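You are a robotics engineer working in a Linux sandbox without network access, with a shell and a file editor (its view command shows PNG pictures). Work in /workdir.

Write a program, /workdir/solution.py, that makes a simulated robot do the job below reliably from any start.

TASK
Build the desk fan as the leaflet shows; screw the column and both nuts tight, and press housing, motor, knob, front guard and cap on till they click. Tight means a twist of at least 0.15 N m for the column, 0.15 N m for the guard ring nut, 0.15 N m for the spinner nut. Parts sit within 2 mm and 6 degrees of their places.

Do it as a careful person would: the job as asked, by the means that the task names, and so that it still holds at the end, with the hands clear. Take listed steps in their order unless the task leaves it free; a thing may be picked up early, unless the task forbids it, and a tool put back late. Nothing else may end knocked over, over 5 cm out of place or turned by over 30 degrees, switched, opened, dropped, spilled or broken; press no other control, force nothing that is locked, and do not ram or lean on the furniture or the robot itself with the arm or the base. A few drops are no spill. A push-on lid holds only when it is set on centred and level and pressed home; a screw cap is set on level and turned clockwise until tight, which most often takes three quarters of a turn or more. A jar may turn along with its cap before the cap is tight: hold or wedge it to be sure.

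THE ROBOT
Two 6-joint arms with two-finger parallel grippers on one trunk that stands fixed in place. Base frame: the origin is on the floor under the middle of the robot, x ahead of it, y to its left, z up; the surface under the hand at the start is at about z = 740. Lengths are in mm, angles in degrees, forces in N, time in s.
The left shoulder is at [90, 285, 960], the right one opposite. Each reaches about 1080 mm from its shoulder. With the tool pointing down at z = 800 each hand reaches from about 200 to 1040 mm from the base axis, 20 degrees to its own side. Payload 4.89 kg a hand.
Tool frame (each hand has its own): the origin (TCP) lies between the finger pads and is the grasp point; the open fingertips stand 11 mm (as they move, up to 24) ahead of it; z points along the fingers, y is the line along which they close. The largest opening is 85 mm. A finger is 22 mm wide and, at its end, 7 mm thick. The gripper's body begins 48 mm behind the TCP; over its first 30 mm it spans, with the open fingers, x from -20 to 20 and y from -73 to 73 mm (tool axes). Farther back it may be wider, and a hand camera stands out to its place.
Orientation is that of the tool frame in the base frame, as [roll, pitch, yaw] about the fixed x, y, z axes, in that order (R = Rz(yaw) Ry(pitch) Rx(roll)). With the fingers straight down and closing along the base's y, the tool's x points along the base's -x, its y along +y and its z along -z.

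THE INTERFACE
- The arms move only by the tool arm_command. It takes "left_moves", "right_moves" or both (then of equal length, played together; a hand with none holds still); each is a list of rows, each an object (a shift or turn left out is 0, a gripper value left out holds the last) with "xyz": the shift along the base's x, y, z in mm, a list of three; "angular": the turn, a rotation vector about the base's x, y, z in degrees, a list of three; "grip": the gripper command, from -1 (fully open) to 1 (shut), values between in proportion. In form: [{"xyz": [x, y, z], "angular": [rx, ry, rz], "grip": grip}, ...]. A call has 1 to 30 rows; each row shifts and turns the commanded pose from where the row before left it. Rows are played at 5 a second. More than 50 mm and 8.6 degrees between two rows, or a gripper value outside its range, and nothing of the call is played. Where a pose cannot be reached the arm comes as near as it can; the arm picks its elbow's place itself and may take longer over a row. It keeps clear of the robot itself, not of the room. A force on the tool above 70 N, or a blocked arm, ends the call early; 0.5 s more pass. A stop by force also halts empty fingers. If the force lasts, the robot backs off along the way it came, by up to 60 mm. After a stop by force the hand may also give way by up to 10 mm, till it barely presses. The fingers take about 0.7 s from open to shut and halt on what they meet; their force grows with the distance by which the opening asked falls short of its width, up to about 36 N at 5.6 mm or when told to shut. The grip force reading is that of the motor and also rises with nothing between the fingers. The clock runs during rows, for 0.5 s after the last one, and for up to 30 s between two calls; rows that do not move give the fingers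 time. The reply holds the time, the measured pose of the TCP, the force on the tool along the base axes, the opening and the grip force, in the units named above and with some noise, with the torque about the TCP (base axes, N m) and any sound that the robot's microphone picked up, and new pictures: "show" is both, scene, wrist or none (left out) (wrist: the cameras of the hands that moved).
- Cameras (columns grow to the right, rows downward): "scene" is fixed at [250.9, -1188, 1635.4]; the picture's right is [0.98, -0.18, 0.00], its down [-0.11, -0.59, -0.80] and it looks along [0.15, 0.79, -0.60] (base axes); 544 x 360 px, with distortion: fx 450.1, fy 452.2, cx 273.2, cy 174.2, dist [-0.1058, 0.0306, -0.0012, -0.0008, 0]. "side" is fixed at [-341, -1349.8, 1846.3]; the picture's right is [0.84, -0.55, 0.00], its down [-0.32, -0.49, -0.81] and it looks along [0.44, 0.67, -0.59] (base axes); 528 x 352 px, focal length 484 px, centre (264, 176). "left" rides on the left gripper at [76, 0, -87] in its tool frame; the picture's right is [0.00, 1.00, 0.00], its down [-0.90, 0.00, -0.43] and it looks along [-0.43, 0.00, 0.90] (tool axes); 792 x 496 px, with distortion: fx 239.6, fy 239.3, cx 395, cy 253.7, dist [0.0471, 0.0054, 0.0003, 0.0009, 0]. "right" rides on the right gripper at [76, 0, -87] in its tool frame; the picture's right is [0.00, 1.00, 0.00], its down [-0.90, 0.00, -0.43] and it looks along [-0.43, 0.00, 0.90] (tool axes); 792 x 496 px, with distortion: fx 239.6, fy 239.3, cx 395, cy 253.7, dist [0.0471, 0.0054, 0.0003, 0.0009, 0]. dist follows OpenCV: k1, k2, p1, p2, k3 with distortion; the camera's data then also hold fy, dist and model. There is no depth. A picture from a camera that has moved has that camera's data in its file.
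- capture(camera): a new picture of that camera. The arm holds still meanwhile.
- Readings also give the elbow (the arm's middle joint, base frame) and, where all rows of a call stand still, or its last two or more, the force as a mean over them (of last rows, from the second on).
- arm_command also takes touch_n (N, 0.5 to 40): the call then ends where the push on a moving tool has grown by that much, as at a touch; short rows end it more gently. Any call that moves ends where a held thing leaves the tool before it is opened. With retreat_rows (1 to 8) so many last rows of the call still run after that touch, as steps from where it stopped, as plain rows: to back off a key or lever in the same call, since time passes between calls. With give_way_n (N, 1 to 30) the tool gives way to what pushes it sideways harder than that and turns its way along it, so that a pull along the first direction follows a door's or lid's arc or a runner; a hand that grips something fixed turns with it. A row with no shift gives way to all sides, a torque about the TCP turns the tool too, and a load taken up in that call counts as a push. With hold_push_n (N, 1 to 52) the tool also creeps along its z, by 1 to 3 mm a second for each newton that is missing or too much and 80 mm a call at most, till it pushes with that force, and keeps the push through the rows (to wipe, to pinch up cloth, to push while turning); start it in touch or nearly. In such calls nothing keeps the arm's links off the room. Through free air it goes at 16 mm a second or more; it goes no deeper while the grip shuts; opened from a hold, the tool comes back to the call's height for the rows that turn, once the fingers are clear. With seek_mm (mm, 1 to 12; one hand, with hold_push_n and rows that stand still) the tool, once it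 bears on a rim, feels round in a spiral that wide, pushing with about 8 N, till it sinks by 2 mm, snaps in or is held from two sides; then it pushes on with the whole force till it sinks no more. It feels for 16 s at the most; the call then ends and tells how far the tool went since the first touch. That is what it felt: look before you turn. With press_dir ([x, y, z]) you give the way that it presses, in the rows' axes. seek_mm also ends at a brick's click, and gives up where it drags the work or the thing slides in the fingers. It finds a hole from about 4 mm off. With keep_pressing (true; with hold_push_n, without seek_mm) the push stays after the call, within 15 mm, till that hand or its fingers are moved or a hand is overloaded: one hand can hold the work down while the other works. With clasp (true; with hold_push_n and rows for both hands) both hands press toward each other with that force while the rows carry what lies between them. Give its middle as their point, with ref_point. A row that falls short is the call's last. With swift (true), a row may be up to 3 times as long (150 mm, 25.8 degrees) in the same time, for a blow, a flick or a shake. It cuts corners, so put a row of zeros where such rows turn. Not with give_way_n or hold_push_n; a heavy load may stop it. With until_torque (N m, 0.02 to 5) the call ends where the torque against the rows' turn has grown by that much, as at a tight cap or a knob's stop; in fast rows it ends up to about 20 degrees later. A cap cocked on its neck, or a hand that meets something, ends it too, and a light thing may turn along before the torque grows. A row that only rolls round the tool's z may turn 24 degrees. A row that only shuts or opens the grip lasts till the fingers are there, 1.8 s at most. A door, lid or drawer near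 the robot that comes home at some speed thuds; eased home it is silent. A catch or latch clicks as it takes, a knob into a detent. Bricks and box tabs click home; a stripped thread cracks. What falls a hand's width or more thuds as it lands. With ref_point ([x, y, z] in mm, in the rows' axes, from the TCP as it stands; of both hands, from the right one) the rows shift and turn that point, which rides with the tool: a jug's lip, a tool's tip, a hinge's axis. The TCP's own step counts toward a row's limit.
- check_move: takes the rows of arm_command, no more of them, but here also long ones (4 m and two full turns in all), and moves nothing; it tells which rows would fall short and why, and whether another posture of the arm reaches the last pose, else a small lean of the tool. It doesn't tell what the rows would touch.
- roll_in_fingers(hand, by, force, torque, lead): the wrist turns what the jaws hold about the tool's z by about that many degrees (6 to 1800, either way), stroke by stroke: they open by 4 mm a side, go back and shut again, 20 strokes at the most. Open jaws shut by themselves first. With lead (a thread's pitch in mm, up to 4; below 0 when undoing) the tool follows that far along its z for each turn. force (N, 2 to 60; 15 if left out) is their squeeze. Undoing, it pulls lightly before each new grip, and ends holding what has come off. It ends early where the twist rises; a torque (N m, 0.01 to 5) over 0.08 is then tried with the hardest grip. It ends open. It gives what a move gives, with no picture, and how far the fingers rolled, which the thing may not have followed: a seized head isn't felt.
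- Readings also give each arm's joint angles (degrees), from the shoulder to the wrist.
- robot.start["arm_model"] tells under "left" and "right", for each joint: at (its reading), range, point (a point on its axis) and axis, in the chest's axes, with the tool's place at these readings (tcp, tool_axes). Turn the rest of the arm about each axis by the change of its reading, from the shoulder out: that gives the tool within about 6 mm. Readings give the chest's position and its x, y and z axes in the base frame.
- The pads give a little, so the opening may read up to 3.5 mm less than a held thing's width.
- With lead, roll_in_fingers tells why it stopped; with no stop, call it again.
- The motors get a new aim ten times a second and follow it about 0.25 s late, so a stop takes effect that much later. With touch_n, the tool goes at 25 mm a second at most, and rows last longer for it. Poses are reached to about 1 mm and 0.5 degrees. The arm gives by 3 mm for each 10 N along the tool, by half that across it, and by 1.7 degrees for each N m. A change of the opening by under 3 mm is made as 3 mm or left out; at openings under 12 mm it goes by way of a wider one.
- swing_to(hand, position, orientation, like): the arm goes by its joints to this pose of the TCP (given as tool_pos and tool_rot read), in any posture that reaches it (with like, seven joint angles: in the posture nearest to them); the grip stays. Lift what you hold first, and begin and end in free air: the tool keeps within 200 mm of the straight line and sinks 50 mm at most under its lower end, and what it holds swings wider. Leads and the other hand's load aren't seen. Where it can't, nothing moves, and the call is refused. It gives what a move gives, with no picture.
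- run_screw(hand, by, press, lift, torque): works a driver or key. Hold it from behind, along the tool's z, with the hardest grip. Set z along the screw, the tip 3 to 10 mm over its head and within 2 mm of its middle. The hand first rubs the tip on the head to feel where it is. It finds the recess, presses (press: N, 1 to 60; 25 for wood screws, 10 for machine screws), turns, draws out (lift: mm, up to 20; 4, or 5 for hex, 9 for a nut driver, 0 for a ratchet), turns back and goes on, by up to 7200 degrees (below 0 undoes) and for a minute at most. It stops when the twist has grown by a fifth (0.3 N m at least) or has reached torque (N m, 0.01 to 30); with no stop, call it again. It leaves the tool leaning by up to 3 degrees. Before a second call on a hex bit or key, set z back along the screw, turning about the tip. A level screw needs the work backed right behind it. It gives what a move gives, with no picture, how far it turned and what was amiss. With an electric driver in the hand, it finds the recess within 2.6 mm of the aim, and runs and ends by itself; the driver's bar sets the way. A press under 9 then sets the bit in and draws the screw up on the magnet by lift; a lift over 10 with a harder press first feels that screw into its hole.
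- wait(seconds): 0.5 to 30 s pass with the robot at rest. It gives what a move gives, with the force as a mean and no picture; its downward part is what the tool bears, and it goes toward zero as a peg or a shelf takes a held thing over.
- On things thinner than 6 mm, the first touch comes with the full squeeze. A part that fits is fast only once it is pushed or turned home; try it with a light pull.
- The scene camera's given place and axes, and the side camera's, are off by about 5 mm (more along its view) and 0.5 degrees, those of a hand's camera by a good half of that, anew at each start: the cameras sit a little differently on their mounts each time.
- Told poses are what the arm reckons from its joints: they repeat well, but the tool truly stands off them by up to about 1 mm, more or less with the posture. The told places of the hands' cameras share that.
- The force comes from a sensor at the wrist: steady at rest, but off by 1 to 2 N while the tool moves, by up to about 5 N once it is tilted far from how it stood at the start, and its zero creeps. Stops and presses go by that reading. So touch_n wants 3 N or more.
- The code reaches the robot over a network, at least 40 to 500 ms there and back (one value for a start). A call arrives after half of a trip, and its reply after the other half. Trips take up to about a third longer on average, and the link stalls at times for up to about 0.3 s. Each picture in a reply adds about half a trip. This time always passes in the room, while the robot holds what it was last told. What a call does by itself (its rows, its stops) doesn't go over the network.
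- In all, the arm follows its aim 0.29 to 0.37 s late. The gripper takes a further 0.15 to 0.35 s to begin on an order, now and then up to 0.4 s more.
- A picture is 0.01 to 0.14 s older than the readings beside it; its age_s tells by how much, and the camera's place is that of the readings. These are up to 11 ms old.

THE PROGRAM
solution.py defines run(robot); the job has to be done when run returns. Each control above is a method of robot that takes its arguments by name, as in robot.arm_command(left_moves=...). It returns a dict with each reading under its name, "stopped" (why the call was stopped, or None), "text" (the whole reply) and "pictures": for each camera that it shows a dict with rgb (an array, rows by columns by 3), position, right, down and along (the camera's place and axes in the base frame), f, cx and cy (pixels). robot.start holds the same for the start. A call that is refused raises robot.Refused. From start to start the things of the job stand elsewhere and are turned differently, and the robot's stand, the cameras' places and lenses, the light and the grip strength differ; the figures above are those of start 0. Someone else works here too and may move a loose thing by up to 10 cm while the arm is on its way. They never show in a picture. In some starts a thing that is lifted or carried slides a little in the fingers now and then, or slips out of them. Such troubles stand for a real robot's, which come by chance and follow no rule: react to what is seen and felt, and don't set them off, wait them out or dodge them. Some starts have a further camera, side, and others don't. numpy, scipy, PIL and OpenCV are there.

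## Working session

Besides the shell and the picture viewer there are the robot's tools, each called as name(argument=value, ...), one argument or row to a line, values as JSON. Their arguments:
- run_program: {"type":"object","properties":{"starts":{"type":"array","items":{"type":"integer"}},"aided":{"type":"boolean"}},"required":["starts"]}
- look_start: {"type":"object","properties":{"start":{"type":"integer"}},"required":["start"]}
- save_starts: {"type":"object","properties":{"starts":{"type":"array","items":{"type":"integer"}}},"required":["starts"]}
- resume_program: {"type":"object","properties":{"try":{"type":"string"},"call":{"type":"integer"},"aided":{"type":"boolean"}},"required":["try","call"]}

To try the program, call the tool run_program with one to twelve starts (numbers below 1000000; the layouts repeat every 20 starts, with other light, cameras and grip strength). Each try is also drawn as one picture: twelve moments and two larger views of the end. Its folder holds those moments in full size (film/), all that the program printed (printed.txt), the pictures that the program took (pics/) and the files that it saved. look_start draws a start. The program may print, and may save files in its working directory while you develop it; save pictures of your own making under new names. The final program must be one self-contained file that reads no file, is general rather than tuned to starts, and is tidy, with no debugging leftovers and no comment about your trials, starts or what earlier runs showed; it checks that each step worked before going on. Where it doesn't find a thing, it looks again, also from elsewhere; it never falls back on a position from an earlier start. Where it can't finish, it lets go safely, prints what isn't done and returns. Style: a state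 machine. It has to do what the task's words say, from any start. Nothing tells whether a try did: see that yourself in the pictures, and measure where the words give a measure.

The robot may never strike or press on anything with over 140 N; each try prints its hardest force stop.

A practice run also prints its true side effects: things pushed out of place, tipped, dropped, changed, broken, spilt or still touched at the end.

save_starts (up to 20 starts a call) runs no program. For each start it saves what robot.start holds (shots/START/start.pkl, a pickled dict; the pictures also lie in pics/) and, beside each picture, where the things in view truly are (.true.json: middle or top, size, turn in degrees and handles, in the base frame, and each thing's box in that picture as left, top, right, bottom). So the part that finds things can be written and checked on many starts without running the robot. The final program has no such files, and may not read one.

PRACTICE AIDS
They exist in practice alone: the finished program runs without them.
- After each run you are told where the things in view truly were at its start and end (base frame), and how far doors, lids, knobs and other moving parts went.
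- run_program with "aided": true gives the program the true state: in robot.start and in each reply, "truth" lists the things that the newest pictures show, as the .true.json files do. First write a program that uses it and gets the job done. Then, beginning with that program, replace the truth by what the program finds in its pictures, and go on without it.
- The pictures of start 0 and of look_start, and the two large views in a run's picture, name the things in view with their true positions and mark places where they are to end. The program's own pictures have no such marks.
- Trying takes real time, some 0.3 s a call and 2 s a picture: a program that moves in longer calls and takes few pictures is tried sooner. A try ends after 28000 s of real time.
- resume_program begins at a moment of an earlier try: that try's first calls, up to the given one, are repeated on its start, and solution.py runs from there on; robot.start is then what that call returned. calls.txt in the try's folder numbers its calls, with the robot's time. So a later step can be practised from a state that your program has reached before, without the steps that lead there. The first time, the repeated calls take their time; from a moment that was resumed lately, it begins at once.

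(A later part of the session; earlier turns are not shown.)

View /workdir/runs/065_start255/film.png

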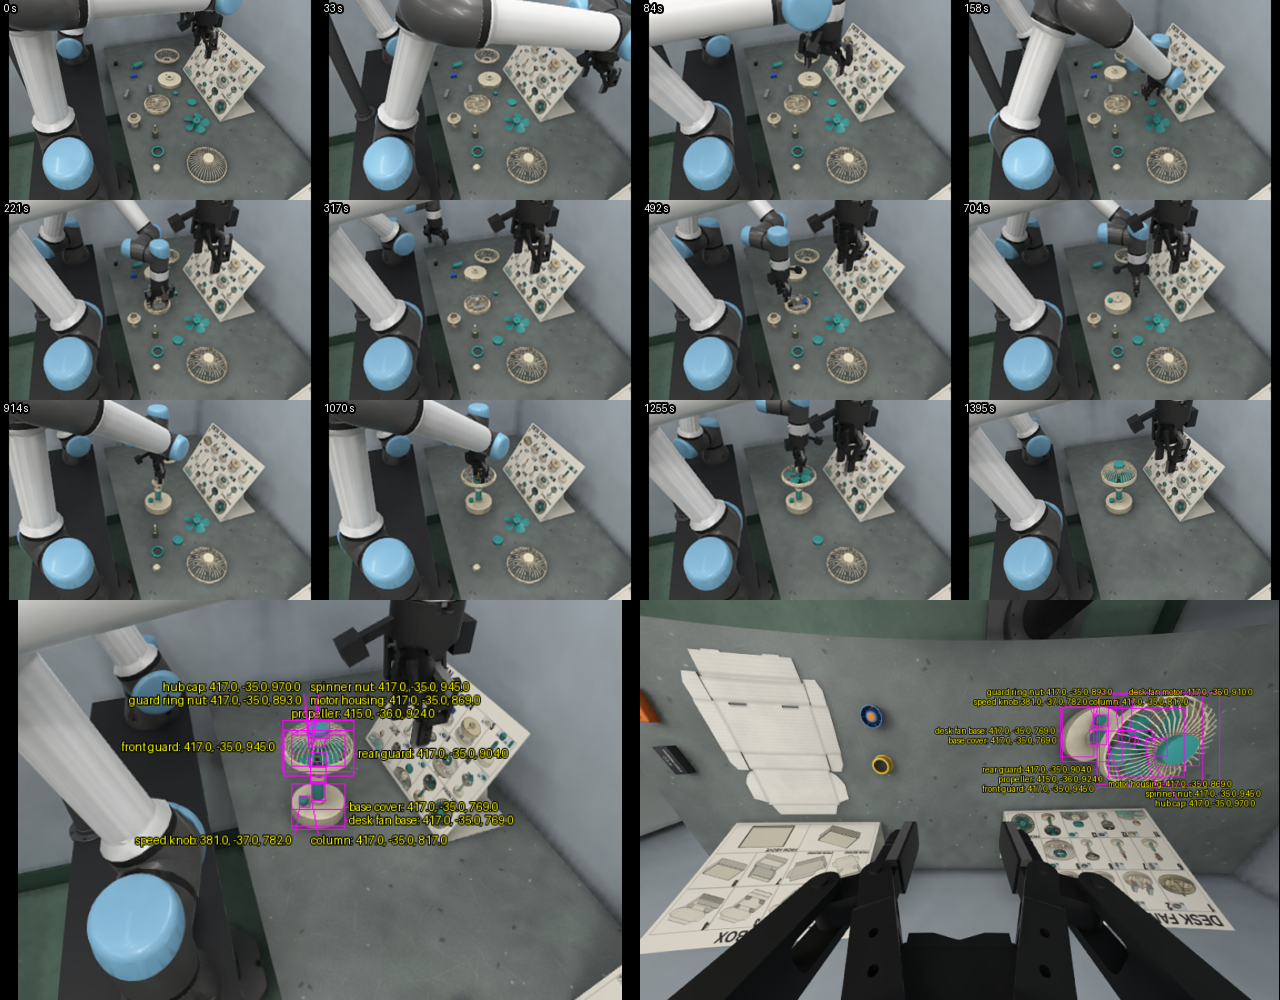

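```bash
cd /workdir && ls runs/065_start255 runs/065_start255/film && for d in runs/065_*; do echo "$d: $(ls $d/pics | wc -l) pics; $(tr '\n' '|' < $d/printed.txt)"; done; cat src/f_job.py
```

```text
runs/065_start255:
calls.txt
film
film.png
pics
printed.txt
solution.py

runs/065_start255/film:
00_0s.png
01_33s.png
02_84s.png
03_158s.png
04_221s.png
05_317s.png
06_492s.png
07_704s.png
08_914s.png
09_1070s.png
10_1255s.png
11_1395s.png
runs/065_start238: 276 pics; the fan is built|
runs/065_start239: 252 pics; pick: the fingers did not close on the propeller|the fan is built|
runs/065_start240: 286 pics; carry: the hub cap slipped out of the fingers|the fan is built|
runs/065_start241: 246 pics; pick: the fingers did not close on the battery pack|the fan is built|
runs/065_start242: 252 pics; pick: the fingers did not close on the ballast weight|carry: the hub cap slipped out of the fingers|the fan is built|
runs/065_start244: 230 pics; the fan is built|
runs/065_start245: 258 pics; the fan is built|
runs/065_start247: 248 pics; inspect: the base cover is not where it was|the fan is built|
runs/065_start248: 214 pics; the fan is built|
runs/065_start255: 316 pics; inspect: the base cover is not where it was|carry: the base cover slipped out of the fingers|the fan is built|
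# ---------------------------------------------------------------- the job

class Job:
    """The state machine. Each state is a method that returns the next one.

    After set_up, each step of the leaflet goes
        choose, prepare, inspect, pick, carry, insert, (press | screw, tighten), release, verify, advance.
    A part that lies over, out of reach or in the way first goes through move_aside or drag, and study.
    Before the cover hides it, the switch is looked at once more; where it leans, turn_back has it set again.
    A setback in any state leads to recover, then to study or search; too many in one step lead to finish.
    """

    SETBACKS_A_STEP = 9
    SURVEY = [(440, 340), (580, 340), (720, 340), (720, 110), (580, 110), (440, 110)]
    SURVEY_HEIGHT = 1040.0
    TWIST = 3.0                     # how far the cover may be turned against the base

    def __init__(self, robot):
        self.robot = robot
        self.arms = [Arm(robot, side) for side in SIDES]
        self.bench = Bench(self.arms)
        self.calibrated = False
        self.fan_seen_by = None     # the arm that has measured the fan's place
        self.fan_is_lost = self.stock_is_stale = False
        self.chosen = None          # the part that is to be taken next
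        self.gripped = None         # the view of the part when the fingers had closed on it
        self.turns_back = 0
        self.begin_step([])

    def begin_step(self, done):
        self.done, self.todo = done, [step for step in STEPS if step not in done]
        self.bench.fan = self.bench.fan and Thing(fan_after(done), self.bench.fan.pose)
        self.setbacks = self.moves_aside = 0
        self.bench.shunned = []
        self.fixed = False          # whether the part has clicked or is tight
        self.phantoms = []          # things taken for the part that were not there to grasp
        self.look_for([])

    def look_for(self, leads, other=None):
        """Begins a hunt at these places for the step's part, or for one of another kind."""
        self.leads, self.other, self.searched, self.likeliest, self.plan = leads, other, False, None, None
        return self.study

    @property
    def step(self):
        return self.todo[0]

    @property
    def seat(self):
        return self.bench.fan.pose @ self.step.seat(self.step.home)

    @property
    def sought(self):
        return self.other or self.step.kind

    def run(self):
        state = self.set_up
        while state:
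            try:
                state = state()
            except (Setback, self.robot.Refused) as setback:
                print(f"{state.__name__}: {setback}")
                self.setbacks += 1
                self.stock_is_stale |= self.setbacks % 2 == 0
                state = self.recover if self.setbacks <= self.SETBACKS_A_STEP else self.finish

    # -- helpers

    def arms_for(self, place):
        return sorted(self.arms, key=lambda arm: abs(arm.points[0][1] - place[1]))

    def travel(self, arm, goals, into=()):
        """Goes to the first goal that has a free way; feelingly where that leads down in between things."""
        route = next(filter(None, (self.bench.route(arm, goal, into) for goal in islice(goals, 0, 24, 2))), None)
        if route:
            goal, feelingly = route[-1], bool(into) and length(route[-3].at - route[-1].at) > 8
            arm.follow(route[:-2] if feelingly else route)
            if feelingly and arm.feel(route[-2:], 5, 5):
                raise Setback("something is in the way")
        if not route or length(goal.at - arm.pose.at) > 25:
            self.back_out(arm)
            raise Setback(f"the {arm.side} hand has no free way")
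        arm.trail[-2:] = route[1:]
        if length(goal.at - arm.pose.at) > 3 or length(rotation_vector(goal.axes @ arm.pose.axes.T)) > 2:
            arm.settle(goal, 1.0)

    def back_out(self, arm):
        """Takes the hand a good way back as it has come, so far as that is still free."""
        way, trail, bench = [arm.pose], arm.trail[::-1], self.bench
        for pose in trail:
            between = [pose.shifted(share * (way[-1].at - pose.at)) for share in (0, 0.25, 0.5, 0.75)]
            postures = arm.postures([*way, pose], spare=-1)
            if (length(way[-1].at - arm.pose.at) > 250 or length(way[-1].at - pose.at) > 250 or not postures
                    or bench.hand_clearance(between, arm.gap, arm.load) < -4
                    or not bench.links_are_clear(arm, postures, -4)):
                break
            way.append(pose)
        arm.trail = trail[len(way) - 1:][::-1] + [way[-1]] * 2
        arm.follow(way, 30)

    def park(self, arm):
        if length(arm.park.at - arm.pose.at) > 10:
            self.travel(arm, [arm.park])
        arm.trail = []

    def make_room_for(self, arm):
        for other in self.arms:
            if other is not arm:
                self.park(other)

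    def make_ready_to_look(self, arm):
        self.make_room_for(arm)
        arm.open(FULL_GAP)
        if arm.trail and not self.bench.route(arm, arm.park):
            self.back_out(arm)

    def survey(self):
        """Pictures of the whole table from above, by both hands."""
        views = []
        for arm in self.arms:
            self.make_ready_to_look(arm)
            for x, y in self.SURVEY:
                place = fingers_down((x, arm.outward * y, self.SURVEY_HEIGHT), 0)
                if self.bench.hand_clearance([place], FULL_GAP) > 10 and self.bench.route(arm, place):
                    self.travel(arm, [place])
                    views.append(arm.look())
        return views

    def take_stock(self, views):
        """Finds the fan and the loose parts."""
        bench, kinds = self.bench, [step.kind for step in self.todo]
        chart = bench.room.chart(views)
        if self.calibrated:
            fan, = find_parts(chart, bench.room, [bench.fan.kind], near=bench.fan.middle)
            if fan and self.fan_is_lost:
                bench.fan = fan
            loose = find_parts(chart, bench.room, kinds, [bench.fan])
        else:
            bench.fan, *loose = find_parts(chart, bench.room, [fan_after([])] + kinds)
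        bench.loose, self.fan_seen_by = list(filter(None, loose)), None
        self.fan_is_lost = self.stock_is_stale = False
        if bench.fan is None:
            raise Setback("the fan's base is not to be seen")

    def calibrate(self, arm):
        """Corrects the camera's mount from views of the base at several turns of the wrist."""
        self.make_room_for(arm)
        fan = self.bench.fan
        bearing = np.degrees(np.arctan2(*(fan.middle - arm.points[0])[1::-1]))
        views = [self.look_down(arm, fan, bearing + yaw, distance)
                 for yaw, distance in zip(range(-150, 151, 60), (150, 230) * 3)]
        trials = []
        for depth in (0, -6, 6, -12, 12):
            arm.eye.mount = np.array([0.0, 0, depth, 0, 0, 0])
            trials.append((arm.eye.mount, [(view, found) for view in views if (found := locate(view, fan, 20))]))
        arm.eye.mount, finds = max(trials, key=lambda trial: sum(found.score for _, found in trial[1]))
        views, starts = [view for view, _ in finds], [found.pose for _, found in finds]
        if (len(finds) < 4
                or fit_outline(views, fan.kind.outline, starts[0], (6, 4, 2, 1.5), arm.eye, starts).support < 0.5):
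            arm.eye.mount = np.zeros(6)
            raise Setback("the fan's base is not where it was")

    def sweep(self, views, kind):
        """Searches the views of the whole table for a part in any pose; gives the finds, the best first."""
        bench, found = self.bench, []
        for x, y in product(np.arange(90, 600, 200), np.arange(100, Room.WIDTH, 205)):
            spot = np.array([bench.room.front + x, bench.room.left - y, TABLE + 15])
            nearest = sorted(views, key=lambda view: length(view.camera().at - spot))[:4]
            found.append(self.find_part(nearest, kind, spot))
        found = [thing for thing in found if thing and bench.room.distance(thing.centre) > 0]
        return sorted(found, key=lambda thing: -thing.score)

    def find_faint_parts(self, views):
        """Searches the views more closely for the parts that the stock shows only faintly."""
        for faint in [thing for thing in self.bench.loose if thing.score < 0.15]:
            self.bench.loose.remove(faint)
            found = [faint] + [thing for thing in self.sweep(views, faint.kind) if thing.score > 0.55]
            best = max(found, key=lambda thing: thing.score + 0.2 * thing.overlaps(faint))
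            self.bench.loose.append(replace(best, studied=False))

    def look_down(self, arm, thing, yaw, distance=145.0):
        heights = thing.kind.outline.points[:, 2]
        spot = thing.middle + max(heights.mean(), np.percentile(heights, 80)) * UP
        self.travel(arm, self.bench.outlooks(arm, spot, yaw, distance))
        return arm.look()

    def look_round(self, spot):
        """Views of a spot from all round."""
        views, distance, (first, second) = [], 195 + 0.6 * self.sought.reach, self.arms_for(spot)
        at_work = first.pose.at[2] > 1150 > second.pose.at[2] and abs(spot[1]) < 150
        for arm in (second, first) if at_work else (first, second):
            self.make_ready_to_look(arm)
            bearing = np.degrees(np.arctan2(*(spot - arm.points[0])[1::-1]))
            for yaw in np.linspace(-140, 140, 5)[::1 if wrap(yaw_of(arm.pose) - bearing) < 0 else -1]:
                for pose in islice(self.bench.outlooks(arm, spot, bearing + yaw, distance, 27, 40), 0, 12, 3):
                    if self.bench.route(arm, pose):
                        self.travel(arm, [pose])
                        views.append(arm.look())
                        break
            if len(views) > 2:
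                break
        return views

    def find_part(self, views, kind, spot):
        """A part of this kind as the views show it near the spot, or None."""
        bench, step = self.bench, self.step
        finder = Finder(views, kind, spot, bench.room, bench.things(bench.suspects) + self.phantoms)
        found = [finder.find()]
        if (kind is step.kind and length((self.seat.at - spot)[:2]) < Finder.RANGE
                and (kind is not SWITCH or self.switch_stands(views))):
            seats = [self.seat.raised(rise) for rise in np.linspace(0, step.entry - step.home, 8)]
            found += [thing for thing in finder.try_seats(seats) if self.rise_in_seat(thing) is not None]
        return max(filter(None, found), key=lambda thing: thing.score, default=None)

    def examine(self, arm, thing, yaw):
        """The upright thing as the hand's camera sees it from straight above, and that view."""
        misses = 0
        for _ in range(4):
            view = self.look_down(arm, thing, yaw + 100 * misses)
            found = locate(view, thing)
            if found and length(found.middle - thing.middle) < 6:
                return found, view
            thing, misses = found or thing, misses + (found is None)
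            if misses == 2:
                break
        raise Setback(f"the {thing.kind.name} is not where it was")

    def examine_fan(self, arm, yaw):
        """The same for the fan; looks from higher up where it has been moved."""
        bench = self.bench
        try:
            return self.examine(arm, bench.fan, yaw)
        except Setback:
            self.fan_is_lost = True
            found = locate(self.look_down(arm, bench.fan, yaw, 250), bench.fan, 115)
            if found is None:
                raise
        bench.fan = found
        seen, self.fan_is_lost = self.examine(arm, found, yaw), False
        return seen

    def switch_stands(self, views):
        seat = next(self.bench.fan.pose @ step.seat(step.home) for step in POCKETS if step.kind is SWITCH)
        return Finder(views, SWITCH, seat.at, None, [self.bench.fan_for(SWITCH)]).shows_upright(seat)

    def twist_in_seat(self, thing):
        return wrap(thing.yaw - Thing(thing.kind, self.seat).yaw, thing.kind.period) if thing.kind.period else 0.0

    def rise_in_seat(self, thing):
        """How far above its home the step's part sits in its seat; None if it is elsewhere or askew."""
        step, offset = self.step, thing.centre - self.seat.place(thing.kind.centre)
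        slack = 2 if self.fixed and step.fixing != "lay" else 1
        inside = thing.kind is step.kind and length(offset[:2]) < 3 * slack and offset[2] < step.entry - step.home
        return offset[2] if inside and thing.tilt < 9 * slack and abs(self.twist_in_seat(thing)) < 12 else None

    def first_plan(self, thing, arms):
        return next(self.bench.plans(thing, self.step, arms), None)

    def height_of_load(self):
        return (self.plan.arm.pose @ self.plan.load.held).at[2] - TABLE

    def is_in_seat(self, early):
        """Whether a part that touches so much too early is in its seat, and has only slid in the fingers."""
        if early < 3 or self.step in POCKETS:
            return early < POCKET_DEPTH / 2
        view = self.plan.arm.look()
        if self.step.kind is COVER and abs(twist_between(self.gripped, view)) > self.TWIST:
            raise Setback("the cover has turned in the fingers")
        return slide_between(self.gripped, view) > max(early - 4, 2.5)

    def is_fast(self, arm):
        """Whether the held part stays in the fan under a light pull."""
        arm.unload()
        pull = -arm.send([{"xyz": [0, 0, 2.2]}, {}, {}, {}])[arm.side + "_force"][2]
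        arm.send([{"xyz": [0, 0, -2.2 + max(pull, 0) / 3.2]}])
        return pull > 3

    def wind_back(self):
        """Lets go of the nut, turns the wrist back as far as is free, and grips again."""
        arm, load, grip = self.plan.arm, self.plan.load, self.step.kind.grip
        nut = arm.pose @ load.held
        arm.unload()
        arm.open(load.width + 10)
< truncated lines 315-355 >
...ws)
        self.find_faint_parts(views)
        self.calibrated = True
        return self.choose

    def search(self):
        """Looks the whole table over again."""
        bench, kind, views = self.bench, self.sought, self.survey()
        self.take_stock(views)
        supposed = [thing for thing in bench.loose if thing.kind is kind]
        if len(supposed) == sum(step.kind is kind for step in self.todo):
            bench.loose.remove(supposed[0])
        self.find_faint_parts(views)
        found = list(filter(None, [self.likeliest, *self.sweep(views, kind)[:4]]))
        self.searched, self.likeliest = True, None
        for spot in [thing.centre for thing in found] + [self.seat.at + 15 * UP]:
            if all(length(spot - lead) > 40 for lead in self.leads):
                self.leads.append(spot)
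        return self.study

    def study(self):
        """Looks from all round at a place where the part may be, to learn how it lies."""
        kind = self.sought
        if self.leads and not (self.fan_is_lost or self.stock_is_stale):
            spot = self.leads.pop(0)
            thing = self.find_part(self.look_round(spot), kind, spot)
            if thing and length(thing.centre - spot) > 60:
                thing = self.find_part(self.look_round(thing.centre), kind, thing.centre)
            self.likeliest = max(filter(None, (thing, self.likeliest)), key=lambda thing: thing.score, default=None)
            if thing is None or thing.score < Finder.SURE:
                return self.study
        elif not self.searched:
            return self.search
        if self.likeliest is None:
            raise Setback(f"the {kind.name} is not to be found")
        self.bench.loose.insert(0, self.likeliest)
        self.bench.suspects = []
        return self.choose

    def choose(self):
        """Picks the next part of the leaflet, or first one that is too near to the fan."""
        if not self.todo:
            return self.finish
        bench = self.bench
        thing = next((thing for thing in bench.loose if thing.kind is self.step.kind), None)
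        if thing is None:
            return self.look_for([])
        if thing.stands:
            thing = bench.in_the_way(thing, self.step) or bench.soon_overhung(self.step) or thing
        self.chosen = thing
        if thing.stands or thing.studied:
            return self.prepare
        bench.loose.remove(thing)
        return self.look_for([thing.centre], thing.kind)

    def prepare(self):
        """Works out which arm takes the chosen part, and how."""
        bench, step, thing = self.bench, self.step, self.chosen
        rise, twist, arms = self.rise_in_seat(thing), self.twist_in_seat(thing), self.arms_for(thing.middle)
        is_home = rise is not None and rise < 2 and (step.kind is not COVER or abs(twist) < self.TWIST)
        if is_home and (self.fixed or step.fixing == "lay"):
            bench.loose.remove(thing)
            return self.advance
        if self.moves_aside > 7:
            self.moves_aside = 4
            raise Setback(f"the {thing.kind.name} does not come to stand within reach")
        self.plan = None
        if rise is not None:
            thing.pose = self.seat.raised(rise).spun(twist)
            self.plan = next(bench.plans_in_seat(thing, self.seat, arms), None)
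        self.plan = self.plan or self.first_plan(thing, arms)
        return self.drag if self.plan is None else self.inspect if thing.stands else self.pick

    def drag(self):
        """Draws a part that cannot be taken as it lies away from what is in the way."""
        thing, top = self.chosen, self.chosen.hull()[:, 2].max()
        arm, tool, shift = next(self.bench.drags(thing, self.arms_for(thing.middle)), (None,) * 3)
        if arm is None or thing.hull()[:, 2].min() > TABLE + 40 or (thing.studied and thing.score < Finder.LIKELY):
            raise Setback(f"the {thing.kind.name} cannot be taken as it lies")
        self.moves_aside += 1
        self.make_room_for(arm)
        arm.open(0)
        self.travel(arm, [tool.raised(12)], [self.bench.fan] if thing.overlaps(self.bench.fan) else [])
        arm.feel([tool.raised(TABLE + 2 - top)], 3, 3.5)
        arm.follow([arm.pose.shifted(shift)], 3, hold_push_n=4, press_dir=[0, 0, -1])
        arm.follow([tool.shifted(shift).raised(20)], 10)
        self.bench.loose.remove(thing)
        return self.look_for([thing.centre + shift / 2], thing.kind)

    def inspect(self):
        """Measures the fan and the part with the hand that is to join them."""
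        arm, thing = self.plan.arm, self.plan.thing
        self.make_room_for(arm)
        arm.open(self.plan.gap)
        if (self.fan_seen_by is not arm or thing.kind is COVER) and not self.plan.aside:
            (self.bench.fan, view), self.fan_seen_by = self.examine_fan(arm, yaw_of(self.plan.put)), arm
            if thing.kind is COVER and self.turns_back < 3 and not self.switch_stands([view]):
                return self.turn_back
        thing.pose = self.examine(arm, thing, yaw_of(self.plan.pick))[0].pose
        plan = self.first_plan(thing, [arm])
        if plan is None:
            self.moves_aside += 1
            return self.choose
        self.plan = plan
        return self.pick

    def pick(self):
        """Takes the part, and checks its width between the fingers."""
        plan, arm = self.plan, self.plan.arm
        self.make_room_for(arm)
        if abs(arm.gap - plan.gap) > 2:
            arm.open(plan.gap)
        approach = plan.pick.axes[:, 2]
        depth = ((plan.pick.at - plan.thing.hull()) @ approach).max() + tip_ahead(plan.load.width)
        hover = backed_off(plan.pick, min(depth + 14, 70))
        self.travel(arm, [hover], [self.bench.fan] if plan.thing.overlaps(self.bench.fan) else [])
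        arm.settle(hover, 0.6)
        if arm.feel([plan.pick], 5, 5):
            arm.follow([backed_off(arm.pose, 2)])
            if length(arm.pose.at - plan.pick.at) > 4.5:
                raise Setback(f"the fingers met something on the way to the {plan.thing.kind.name}")
        arm.shut_on(plan.load)
        slack = arm.pose.local(plan.thing.pose.at) - plan.load.held.at
        plan.load.held = plan.load.held.shifted(slack * (1, 0, 1))
        self.bench.loose.remove(plan.thing)
        self.fixed = False
        if plan.aside:
            return self.move_aside
        self.gripped = arm.look()
        return self.insert if plan.in_seat else self.carry

    def move_aside(self):
        """Stands the part where it can be taken from straight above, or turns it nearer to that."""
        self.moves_aside += 1
        return self.set_down(self.plan.arm, self.plan.aside)

    def carry(self):
        """Brings the part over its seat, and checks the hold and the fan's place there."""
        plan, arm, step, fan_checked = self.plan, self.plan.arm, self.step, False
        for _ in range(4):
            plan.put = self.bench.seat_for(arm, plan.load, step, plan.put)
            if plan.put is None:
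                raise Setback(f"the seat of the {step.kind.name} is out of reach")
            self.travel(arm, [plan.put.raised(step.entry - step.home + 5)], [self.bench.fan])
            view, fan = arm.look(), self.bench.fan
            twist = twist_between(self.gripped, view) if step.kind is COVER else 0
            if abs(twist) > 0.8 * self.TWIST:
                plan.load.held = plan.load.held @ upright(0, 0, 0, twist)
                continue
            fit = fit_outline([view], fan.kind.outline, fan.pose)
            if fan_checked or fit.in_sight < 0.1 or (fit.support > 0.5 and length(fit.pose.at - fan.pose.at) < 2.5):
                break
            found, fan_checked = self.examine_fan(arm, yaw_of(plan.put))[0], True
            if length(found.middle - fan.middle) > 1.2:
                self.bench.fan = found
        else:
            raise Setback(f"the {step.kind.name} keeps turning in the fingers")
        return self.insert

    def insert(self):
        """Lowers the part into its seat, feeling for the way in where it catches."""
        plan, arm, step = self.plan, self.plan.arm, self.step
        arm.clicked, yielding = False, step.kind is REAR_GUARD
        start = plan.put.raised(self.height_of_load() - step.home)
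        if plan.in_seat:
            arm.follow([start])
        arm.settle(start)
        for seek in (0, 4, 0, 5, None):
            if not arm.feel([arm.pose.raised(step.start - self.height_of_load() - (2 if yielding else 7))], 3, 4):
                if not yielding:
                    raise Setback(f"the {step.kind.name} meets nothing in its seat")
            early = self.height_of_load() - step.start
            if self.is_in_seat(early):
                plan.load.held = plan.load.held.raised(max(early, 0))
                if step.fixing == "screw" and early > 2:
                    self.wind_back()
                return {"lay": self.release, "click": self.press, "screw": self.screw}[step.fixing]
            if seek is not None and yielding:
                ring = [arm.pose.shifted((2 + seek / 4) * turn_z(angle)[0]) for angle in range(0, 361, 30)]
                arm.follow(ring + [arm.pose])
            elif seek is not None:
                arm.send([{}] * 4, hold_push_n=8, **({"seek_mm": seek} if seek else {}))
                arm.unload()
        raise Setback(f"the {step.kind.name} does not go into its seat")

    def press(self):
        """Presses harder and harder till the part clicks, or else holds under a pull."""
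        arm = self.plan.arm
        for force in (18, 28, 38):
            if not arm.clicked:
                arm.send([{}] * 6, hold_push_n=force)
        if not arm.clicked and not self.is_fast(arm):
            raise Setback(f"the {self.step.kind.name} does not click")
        return self.release

    def screw(self):
        """Runs the thread down till it bears."""
        for _ in range(16):
            if self.bench.free_turn(self.plan.arm, -1) < 120:
                self.wind_back()
            if self.turn_on(10, 8, 0.13) and self.height_of_load() < self.step.home + 2:
                return self.tighten
        raise Setback(f"the {self.step.kind.name} does not run down its thread")

    def tighten(self):
        """Turns on with a fresh grip till the twist, in N m, is safely above what counts as tight."""
        for torque in (0.24, 0.24, 0.2, 0.2):
            self.wind_back()
            if self.turn_on(4, 14, torque):
                return self.release
        raise Setback(f"the {self.step.kind.name} does not get tight")

    def release(self):
        """Lets go of the fitted part and rises from it."""
        arm = self.plan.arm
        self.fixed = True
        arm.unload()
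        arm.open(arm.load.width + (6 if self.step.kind is WEIGHT else 10))
        arm.follow([arm.pose.raised(30)], 12)
        return self.verify

    def verify(self):
        """Looks whether the fan shows the part in its seat."""
        arm, bench, seated = self.plan.arm, self.bench, Thing(self.step.kind, self.seat)
        fan = Thing(fan_after([*self.done, self.step]), bench.fan.pose)
        bench.loose.append(seated)
        try:
            fan, view = self.examine(arm, fan, yaw_of(arm.pose))
        finally:
            bench.loose.remove(seated)
        if (colour_share(view, seated, seated.kind.filled) < 0.3
                or fit_outline([view], fan.kind.outline, fan.pose, (1.5,)).support < 0.68):
            raise Setback(f"the {seated.kind.name} does not show in its seat")
        if seated.kind is COVER and abs(wrap(fan.yaw - bench.fan.yaw)) > self.TWIST:
            raise Setback("the cover sits turned against the base")
        bench.fan.pose, self.fan_seen_by = fan.pose, arm
        return self.advance

    def advance(self):
        """Counts the part as one with the fan, and turns to the next step."""
        self.begin_step([*self.done, self.step])
        return self.choose

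    def turn_back(self):
        """Takes up the switch's step again."""
        print("the speed switch does not stand upright in its pocket")
        self.turns_back += 1
        self.begin_step([step for step in self.done if step.kind is not SWITCH])
        self.bench.suspects = [Thing(SWITCH, self.seat.raised(POCKET_DEPTH))]
        return self.look_for([self.seat.at + 15 * UP])

    def recover(self):
        """Frees the hands, and starts to look for the part."""
        reply = self.robot.wait(seconds=1.5)
        for arm in self.arms:
            arm.read(reply)
        if not self.calibrated:
            return self.set_up
        plan, bench, self.fan_seen_by = self.plan, self.bench, None
        if plan is None:
            return self.look_for([])
        arm, part = plan.arm, Thing(plan.load.kind, plan.arm.pose @ plan.load.held)
        if plan.thing in bench.loose:
            part = plan.thing
            bench.loose.remove(part)
            bench.shunned.append(plan.pick)
            if part.studied and part.score < Finder.SURE and self.setbacks % 3 == 0:
                self.phantoms.append(part)
        over_fan = length(part.middle - bench.fan.middle) < 75
        in_fan = over_fan and not plan.aside and self.height_of_load() < self.step.entry
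        if arm.load and not (in_fan and self.step.fixing != "lay" and self.is_fast(arm)):
            if in_fan:
                arm.follow([arm.pose.raised(self.step.entry + 8 - self.height_of_load())], 8)
            aside = bench.spot_for(arm, arm.load, plan.aside.pose.axes[2] if plan.aside else UP, arm.pose)
            if aside is None:
                raise Setback(f"there is no place for the {arm.load.kind.name}")
            return self.set_down(arm, aside)
        arm.unload()
        arm.open(max(plan.load.width + 8, arm.gap))
        if arm.pose.at[2] < self.SURVEY_HEIGHT:
            arm.follow([backed_off(arm.pose, 40)], 10)
        leads = [part.middle + 15 * UP]
        if part.kind is self.step.kind and (self.fixed or length(part.middle - bench.fan.middle) < 130):
            leads.insert(0 if over_fan or self.fixed else 1, self.seat.at + 15 * UP)
            rises = np.linspace(0, self.step.entry - self.step.home + part.kind.reach / 2, 3)
            bench.suspects = [Thing(part.kind, self.seat.raised(rise)) for rise in rises]
        return self.look_for(leads, part.kind)

    def finish(self):
        """Lets go, takes the hands clear and tells what is not done."""
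        for arm in self.arms:
            try:
                if arm.load:
                    arm.feel([arm.pose.raised(TABLE - arm.pose.at[2])], 4, 4)
                    arm.open(arm.gap + 12)
                self.park(arm)
            except (Setback, self.robot.Refused) as setback:
                print(f"the {arm.side} hand stays where it is: {setback}")
        missing = [step.kind.name for step in self.todo]
        print("not fitted: " + ", ".join(missing) if missing else "the fan is built")


def run(robot):
    Job(robot).run()
```

```bash
cd /workdir && sed -n 1,78p src/e_plan.py && sed -n 222,400p src/e_plan.py
```

```text
# ---------------------------------------------------------------- planning

def fitting_grips(kind):
    """The tool's poses on a part, in the part's frame, by which it can be fitted."""
    grip = kind.grip
    centred = not any(grip.tips[:2])
    spins = range(0, 360, 15 if centred or not kind.period else int(kind.period))
    if kind is COVER:
        spins = (*range(15, 166, 15), 255, 270, 285)    # the camera sees its hole
    return row_of([upright(0, 0, 0, spin) @ fingers_down(grip.tips, 0) @ upright(0, 0, -tip_ahead(grip.width), flip)
                   for spin in spins for flip in ((0,) if centred else (0, 180))])


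def pinches(kind, up):
    """The part's width, the way of closing and the points between the pads, for each way to pinch it."""
    level = unit(np.cross(UP, up + (1e-6, 0, 0)) * 1e6)
    for block in kind.blocks:
        half = np.array([block.a, block.b, (block.high - block.low) / 2])
        core = np.linspace(block.low, block.high, 9)[:, None] * UP
        if block.a:
            for way in np.eye(3):
                face = np.array(list(product((-1, -0.5, 0, 0.5, 1), repeat=3))) * half * (1 - way)
                yield 2 * half @ way, way, np.unique(face, axis=0) + core[4]
        elif block.solid and half[2] > 4 and (9 < block.radius < 30 or kind is SWITCH):
            for angle in range(0, 180, 15):
                yield 2 * block.radius, turn_z(angle) @ level, core
        elif kind is REAR_GUARD and block.solid and half[2] > 4:
            for angle in range(0, 360, 15):
                way = turn_z(angle) @ level
                yield kind.grip.width, way, core + way * kind.grip.tips[1] - UP


def stances_after(kind, way):
    """The part's own ways that can point up when it is set down from a pinch along this way.

    Each comes with the most by which the tool may lean then.
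    The cap does not stay on its edge; it is leant so far over that it tips onto its rim.
    """
    across = np.cross(way, UP) if abs(way[2]) < 0.5 else np.array([1.0, 0, 0])
    top = np.cross(across, way)
    if kind is CAP:
        return [(UP, 56), (-UP, 56)] + [(unit(side + 0.65 * UP), 76) for side in (across, -across)]
    ups = [top, across, -across, -top] if kind.tumbles else [UP]
    return [(up, 56) for up in ups if up[2] > -0.5 or kind is not MOTOR]


def pinching(width, way, contact, approach):
    """Poses of the tool for a pinch from one side, and how deep the part then sits in the pads."""
    axes = np.c_[np.cross(way, approach), way, approach]
    offsets = np.array(list(product((0, -4, 4, -8, 8, -14, 14), (0,), (12, 8, 5, 2, -1, -4))), float)
    tips = contact.mean(0) + offsets @ axes.T
    x, _, z = np.moveaxis((contact - tips[:, None]) @ axes, -1, 0)
    bite = np.minimum(np.minimum(11 - np.abs(x), -z), 32 + z).max(1)
    return Pose(tips - tip_ahead(width) * approach, np.broadcast_to(axes, (len(tips), 3, 3))), bite


@dataclass
class Grasp:
    cost: float
    load: Load
    gap: float              # the opening on the way to the part
    pick: Pose              # of the tool
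    up: np.ndarray = None   # the part's own way that is to point up when it is set aside


@dataclass
class Plan:
    """How an arm takes a part, and how it puts it into the fan or onto another place of the table."""
    arm: Arm
    thing: Thing
    load: Load
    gap: float
    pick: Pose
    put: Pose               # of the tool
    aside: Thing = None     # the part at that other place
    in_seat: bool = False   # whether it has only to go on from where it is



    # -- grasps

    def openings(self, thing, on_part, width):
        """For poses of the tool on a thing: the opening to go there with, and a cost (endless where none is free)."""
        picks = thing.pose @ on_part
        gaps, costs = np.zeros(len(picks.at)), np.full(len(picks.at), np.inf)
        shut = hand_at(picks, width)
        open_yet = (self.clearance(shut, [thing], False) > 1) & ((shut[..., 2] - shut[..., 3]).min(-1) > TABLE + 1.4)
        for extra in (16, 9):
            gap, chosen = min(width + extra, FULL_GAP), np.flatnonzero(open_yet)
            balls = np.concatenate([hand_at(backed_off(picks[chosen], back), gap) for back in (0, 12, 25, 45)], 1)
            free = self.clearance(balls, [thing], False)
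            good = (free > 2) & ((thing.distance(balls[..., :3]) - balls[..., 3]).min(-1) > 1)
            gaps[chosen[good]], open_yet[chosen[good]] = gap, False
            costs[chosen[good]] = 2 * (16 - extra) + 3 * np.maximum(10 - free[good], 0)
        return gaps, costs

    def fitting_grasps(self, thing):
        on_part, width = fitting_grips(thing.kind), thing.kind.grip.width
        gaps, costs = self.openings(thing, on_part, width)
        return [Grasp(costs[k], Load(thing.kind, on_part[k].inverse(), width), gaps[k], thing.pose @ on_part[k])
                for k in np.flatnonzero(gaps)]

    def tidying_grasps(self, thing):
        """Grasps on a thing that lies anyhow, by which it can be set down as nearly upright as may be."""
        kind, up, found = thing.kind, thing.pose.axes[2], []
        for width, way, contact in pinches(kind, up):
            if abs(way @ up) > 0.5:
                continue
            stances = stances_after(kind, way)
            for lean, facing in product((0, -14, 14, -27, 27, -38, 38, -45, 45, -52, 52), (1, -1)):
                approach = turn(lean * way) @ unit(way * (way @ up) - up)
                on_part, bite = pinching(width, facing * way, contact, approach)
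                shut = hand_at(on_part, width)
                bite[(kind.distance(shut[..., :3]) - shut[..., 3]).min(-1) < -1.2] = 0
                ends = {}
                for number, (then_up, most) in enumerate(stances):
                    height = (shut[..., :3] @ then_up - shut[..., 3]).min(-1) - (kind.hull @ then_up).min()
                    tilt = angle_between(-approach, then_up)
                    if tilt < most:
                        cost = 200 * (1 - then_up[2]) + tilt ** 2 / 100
                        ends[number] = np.where((height > 1.4) & (bite > 3), cost, np.inf)
                if not ends:
                    continue
                gaps, costs = self.openings(thing, on_part, width)
                pads = on_part.at + (tip_ahead(width) - 7) * approach
                costs += (angle_between(-approach, up) ** 2 / 100 + 60 * abs(way @ up) + 6 * np.maximum(8 - bite, 0)
                          + 0.5 * np.linalg.norm(pads - contact.mean(0), axis=1) + 30 * (width < 8))
                for number, then in ends.items():
                    k = np.argmin(costs + then)
                    if np.isfinite(costs[k] + then[k]):
                        found.append(Grasp(costs[k] + then[k], Load(kind, on_part[k].inverse(), width), gaps[k],
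                                           thing.pose @ on_part[k], stances[number][0]))
        return found

    def reachable(self, grasps, thing, arms):
        """The grasps that one of the arms can make, each with its arm, the best first."""
        def cost(option):
            arm, grasp = option
            swing, *likeness = (length(rotation_vector(grasp.pick.axes @ pose.axes.T))
                                for pose in [arm.pose, *self.shunned])
            return grasp.cost + swing / 30 + 40 * arms.index(arm) + sum(3 * max(40 - angle, 0) for angle in likeness)

        arms = [arm for arm in arms if length((thing.middle - arm.points[0])[:2]) < 1150]
        for arm, grasp in sorted(product(arms, grasps), key=cost):
            out = self.way_out(grasp.pick, grasp.load.width, grasp.load, [thing])
            if out and self.can_reach(arm, [backed_off(grasp.pick, 45), grasp.pick, out.raised(60)]):
                yield arm, grasp

    def seat_for(self, arm, load, step, near):
        """The tool's pose that puts the load into its seat, turned as little as need be from near."""
        seat = self.fan.pose @ step.seat(step.home)
        puts = [seat.spun(spin) @ load.held.inverse() for spin in range(0, 360, 360 if step.kind.period else 15)]
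        wrist = arm.solve(near)

        def cost(put):
            cramped = max(3 - self.hand_clearance([put], load.width + 6), 0)
            joints = arm.solve(put)
            return np.inf if joints is None else 400 * round(cramped) + (0 if wrist is None else abs(joints - wrist)[5])

        for put in sorted(puts, key=cost):
            tools = [put.raised(8), put.raised(step.entry - step.home + 30)]
            if self.hand_clearance(tools, load.width + 10, None, [self.fan]) > 4 and self.can_reach(arm, tools):
                return put
        return None

    def spot_for(self, arm, load, up, near, without=()):
        """The load, this way up, on a free and handy place of the table near a pose of the tool; or None."""
        rest, fan = load.kind.resting(up), self.fan_for(load.kind)
        spots = np.array(list(product(np.arange(40, 460, 20) + self.room.front, range(-480, 481, 20), [TABLE + 10])))
        free = np.min([self.room.distance(spots) - 50, spots[:, 0] - self.room.front - 10,
                       np.linalg.norm((spots - fan.middle)[:, :2], axis=1) - fan.kind.reach - 0.3 * fan.kind.height]
                      + [np.linalg.norm(spots[:, None, :2] - thing.hull()[:, :2], axis=-1).min(1)
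                         for thing in self.things(without)], axis=0)
        free -= np.linalg.norm(rest.place(load.kind.hull)[:, :2], axis=1).max()
        reach = np.linalg.norm((spots - arm.points[0])[:, :2], axis=1)
        cost = np.linalg.norm(spots - near.at, axis=1) - 8 * np.minimum(free, 45)
        usable = np.flatnonzero((free > 14) & (reach > 380) & (reach < 760))
        handy = (k for k in usable[np.argsort(cost[usable])]
                 if self.can_reach(arm, [fingers_down(spots[k] + (0, y, 20), 0) for y in (-30, 30)]))
        wrist = arm.solve(near, spare=-1)
        for k in islice(handy, 0, 45, 3):
            options = []
            for yaw in range(0, 360, 20):
                pose = upright(*spots[k, :2], TABLE, yaw) @ rest
                put = pose @ load.held.inverse()
                tools = [put.raised(8), backed_off(put, 50), put.raised(50)]
                top = np.degrees(np.arctan2(*pose.axes[1::-1, 2]))
                righting = (fingers_down(put.at, top + flip, tilt) for flip, tilt in ((0, 45), (180, -45)))
                can_right = (self.can_reach(arm, [tool, backed_off(tool, 50)]) for tool in righting)
                if (self.hand_clearance(tools, load.width + 14, None, without) > 6 and self.can_reach(arm, tools)
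                        and (abs(up[2]) > 0.5 or any(can_right))):
                    options.append((0 if wrist is None else np.abs(arm.solve(tools[0]) - wrist).max(), yaw, pose))
            if options:
                return Thing(load.kind, min(options)[2])
        return None

    def fitting_plans(self, thing, step, arms):
        """Ways to get the standing part into the fan."""
        for arm, grasp in self.reachable(self.fitting_grasps(thing), thing, arms):
            put = self.seat_for(arm, grasp.load, step, grasp.pick)
            if put:
                yield Plan(arm, thing, grasp.load, grasp.gap, grasp.pick, put)

    def in_the_way(self, thing, step):
        """A loose part beside the fan but for which the standing part could be fitted, or None."""
        seat, trial = self.fan.pose.place(step.seat(step.home).at), copy(self)
        near = [other for other in self.loose if other is not thing and other.distance(seat) < 90]
        for other in near and [None, *sorted(near, key=lambda other: other.distance(seat))]:
            trial.loose = [kept for kept in trial.loose if kept is not other]
            if any(trial.fitting_plans(thing, step, self.arms)):
                return other
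        return None

    def soon_overhung(self, step):
        """A standing part of a later step that can be moved now, but not be fitted from beside the grown fan."""
        trial = copy(self)
        for other in self.loose:
            turn_of = KINDS.index(other.kind)
            if other.stands and other.kind is not step.kind and length(other.middle - self.fan.middle) < 170:
                trial.fan = self.fan_for(other.kind)
                trial.loose = [kept for kept in self.loose if KINDS.index(kept.kind) >= turn_of]
                if (not any(trial.fitting_plans(other, STEPS[turn_of], self.arms))
                        and any(self.plans(other, step, self.arms))):
                    return other
        return None

    def plans(self, thing, step, arms):
        """Ways to get the part into the fan, or else to a better place or stance."""
        if thing.stands and thing.kind is step.kind:
            yield from self.fitting_plans(thing, step, arms)
        for arm, grasp in islice(self.reachable(self.tidying_grasps(thing), thing, arms), 8):
            aside = self.spot_for(arm, grasp.load, grasp.up, grasp.pick, [thing])
            if aside:
                yield Plan(arm, thing, grasp.load, grasp.gap, grasp.pick, aside.pose @ grasp.load.held.inverse(), aside)

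    def drags(self, thing, arms):
        """Ways to draw a part toward free table with shut fingertips on its top: the arm, its pose, its shift."""
        hull = np.c_[thing.hull(), np.zeros(len(thing.kind.hull))]
        shifts = [shift for shift in (40 * turn_z(angle)[0] for angle in range(0, 360, 20))
                  if self.room.holds(thing.middle + shift, 20)]
        shifts.sort(key=lambda shift: -sum(min(self.clearance(hull + (*share * shift, 0), [thing], False), 25)
                                           for share in (0.3, 0.6, 1)))
        top = np.r_[thing.middle[:2], hull[:, 2].max()]
        for tilt, shift, arm, yaw in product((0, 25, -25, 45, -45), shifts[:4], arms, range(0, 360, 30)):
            tool = fingers_down(top, yaw, tilt) @ upright(11 * np.sign(tilt), 0, -tip_ahead(0))
            tools = [tool.raised(20), tool, tool.shifted(shift), tool.shifted(shift).raised(20)]
            if (self.hand_clearance(tools, 0, None, [thing]) > 2 and self.can_reach(arm, tools)
                    and self.way_out(tools[0], 0)):
                yield arm, tool, shift

    def plans_in_seat(self, thing, seat, arms):
        """Ways to take hold of a part that sits in its seat but is not home."""
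        for arm, grasp in self.reachable(self.fitting_grasps(thing), thing, arms):
            put = seat @ grasp.load.held.inverse()
            yield Plan(arm, thing, grasp.load, grasp.gap, grasp.pick, put, in_seat=True)
```

```bash
cd /workdir && sed -n 1,346p src/b_parts.py | grep -n -A16 -i "^FRONT_GUARD\|^REAR_GUARD\|^COVER\|^class Kind\|^class Grip\|^class Pinch" | cut -c1-150 | head -150
```

```text
118:class Grip:
119-    """Fingers from above that close along the part's y, their tips centred on a point of it."""
120-    width: float
121-    tips: tuple
122-
123-
124-@dataclass(frozen=True)
125-class Stance:
126-    """One way in which a part rests on the table, and how it looks then (in its own frame)."""
127-    rest: Pose
128-    outline: Outline
129-    filled: np.ndarray      # points that show the part's colour
130-    empty: np.ndarray       # points that do not
131-    period: float           # the turn after which it looks the same; 0 if it is round
132-
133-
134-@dataclass(eq=False)
135:class Kind:
136-    name: str
137-    colour: str
138-    blocks: list
139-    outline: Outline
140-    filled: Outline
141-    empty: Outline
142-    grip: Grip = None       # by which it is fitted
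143-    period: float = 0.0
144-    holes: tuple = ()       # outlines of their mouths
145-    reversible: bool = False
146-    clarity: float = 0.26   # the strength of its edges in a picture
147-
148-    def __post_init__(self):
149-        self.hull = np.vstack([block.points() for block in self.blocks])
150-        self.height = max(block.high for block in self.blocks)
151-        self.reach = np.linalg.norm(self.hull[:, :2], axis=1).max()
--
195:COVER = Kind("base cover", "beige", [Block(0, 20, 62), Block(20, 30, 18.5)],
196-             circle(62, 19.5, TOP) + circle(10.25, 30) + circle(4, 20, y=-36, count=30),
197-             circle(52, 20) + circle(26, 20), circle(68, 20) + circle(6, 30) + circle(2, 20, y=-36, count=50),
198-             Grip(37, (0, 0, 22)), 360, (circle(10.25, 30), circle(4, 20, y=-36, count=30)), clarity=0.3)
199-KNOB = Kind("speed knob", "teal", [Block(0, 15, 11)],
200-            drum(11, 0, 14.5), circle(7, 15), circle(16, 15), Grip(22, (0, 0, 3)), holes=(circle(3.2, 0),))
201-COLUMN = Kind("column", "teal", [Block(0, 55, 14), Block(55, 66, 8)],
202-              drum(14, 0, 55), circle(11, 55) + circle(5, 66), circle(20, 55), Grip(28, (0, 0, 36)),
203-              holes=(circle(4, 0),))
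204-HOUSING = Kind("motor housing", "beige",
205-               [Block(0, 17, 15.5), cage(17, 34, 15.5), Block(34, 43, 20), Block(43, 46, 28), Block(46, 60, 18, 14.3)],
206-               drum(28, 43, 46) + circle(14.3, 60), circle(24, 46), circle(34, 46), Grip(36, (0, 0, 48)),
207-               holes=(circle(8, 0),), clarity=0.22)
208-MOTOR = Kind("motor", "brown", [Block(0, 36, 14), Block(36, 76, 2.5)],
209-             drum(13.4, 0, 36), circle(10, 36), circle(20, 36), Grip(28, (0, 0, 28.5)), clarity=0.16)
210:REAR_GUARD = Kind("rear guard", "beige",
211-                  [Block(0, 3, 31, 18.6), Block(29, 40, 71.5, 67.5), Block(29, 34, 74, 71.5),
212-                   cage(0, 12, 50, 31), cage(4, 27, 74, 50)],
213-                  circle(74, 34, TOP) + circle(31, 3) + circle(18.6, 3),
214-                  circle(69.7, 40) + circle(25, 3), circle(81, 34) + circle(11, 3), Grip(5.5, (0, 70.5, 28.8)))
215-RING_NUT = Kind("guard ring nut", "teal", [Block(0, 13, 24.5, 18.2)], drum(24.2, 0, 13) + circle(18.2, 13),
216-                circle(21.3, 13), circle(30, 13) + circle(9, 13) + circle(11, 13), Grip(49, (0, 0, 3)), reversible=True,
217-                clarity=0.3)
218-PROPELLER = Kind("propeller", "teal", [cage(0, 14, 58), Block(0, 24, 16)],
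219-                 circle(15.5, 24, TOP) + circle(3, 24), circle(10, 24) + circle(38, 7), circle(66, 7),
220-                 Grip(32, (0, 0, 16)), holes=(circle(3, 24),), clarity=0.2)
221-SPINNER = Kind("spinner nut", "beige", [Block(0, 14, 13), Block(14, 18, 10.3)],
222-               drum(13, 0, 14), circle(8, 18), circle(18, 18), Grip(26, (0, 0, 3)), holes=(circle(3.2, 0),),
223-               clarity=0.3)
224:FRONT_GUARD = Kind("front guard", "beige", [Block(0, 11, 75, 70), cage(11, 42, 75), Block(42, 54, 19)],
225-                   drum(74.75, 0, 11) + circle(19, 54, TOP), circle(72.5, 11) + circle(14, 54) + circle(8, 54),
226-                   circle(81, 11), Grip(38, (0, 0, 45)), clarity=0.18)
227-CAP = Kind("hub cap", "teal", [Block(0, 11.2, 22), cage(11.2, 13, 20)],
228-           drum(21.9, 0, 11.5), circle(17, 13) + circle(8, 13), circle(27, 13), Grip(44, (0, 0, 3)),
229-           holes=(circle(19.3, 0),))
230-STRANGER = Kind("thing of another job", "yellow", [Block(0, 50, 32)], circle(25, 30), circle(15, 30), circle(35, 30))
231-
232-
233-@dataclass(frozen=True)
234-class Step:
235-    """One part's way into the fan. Heights are those of the part's foot above the table."""
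236-    kind: Kind
237-    fixing: str             # "lay", "click" or "screw"
238-    entry: float            # above this it can touch nothing
239-    start: float            # where it rests before it is pressed or turned
240-    home: float
```

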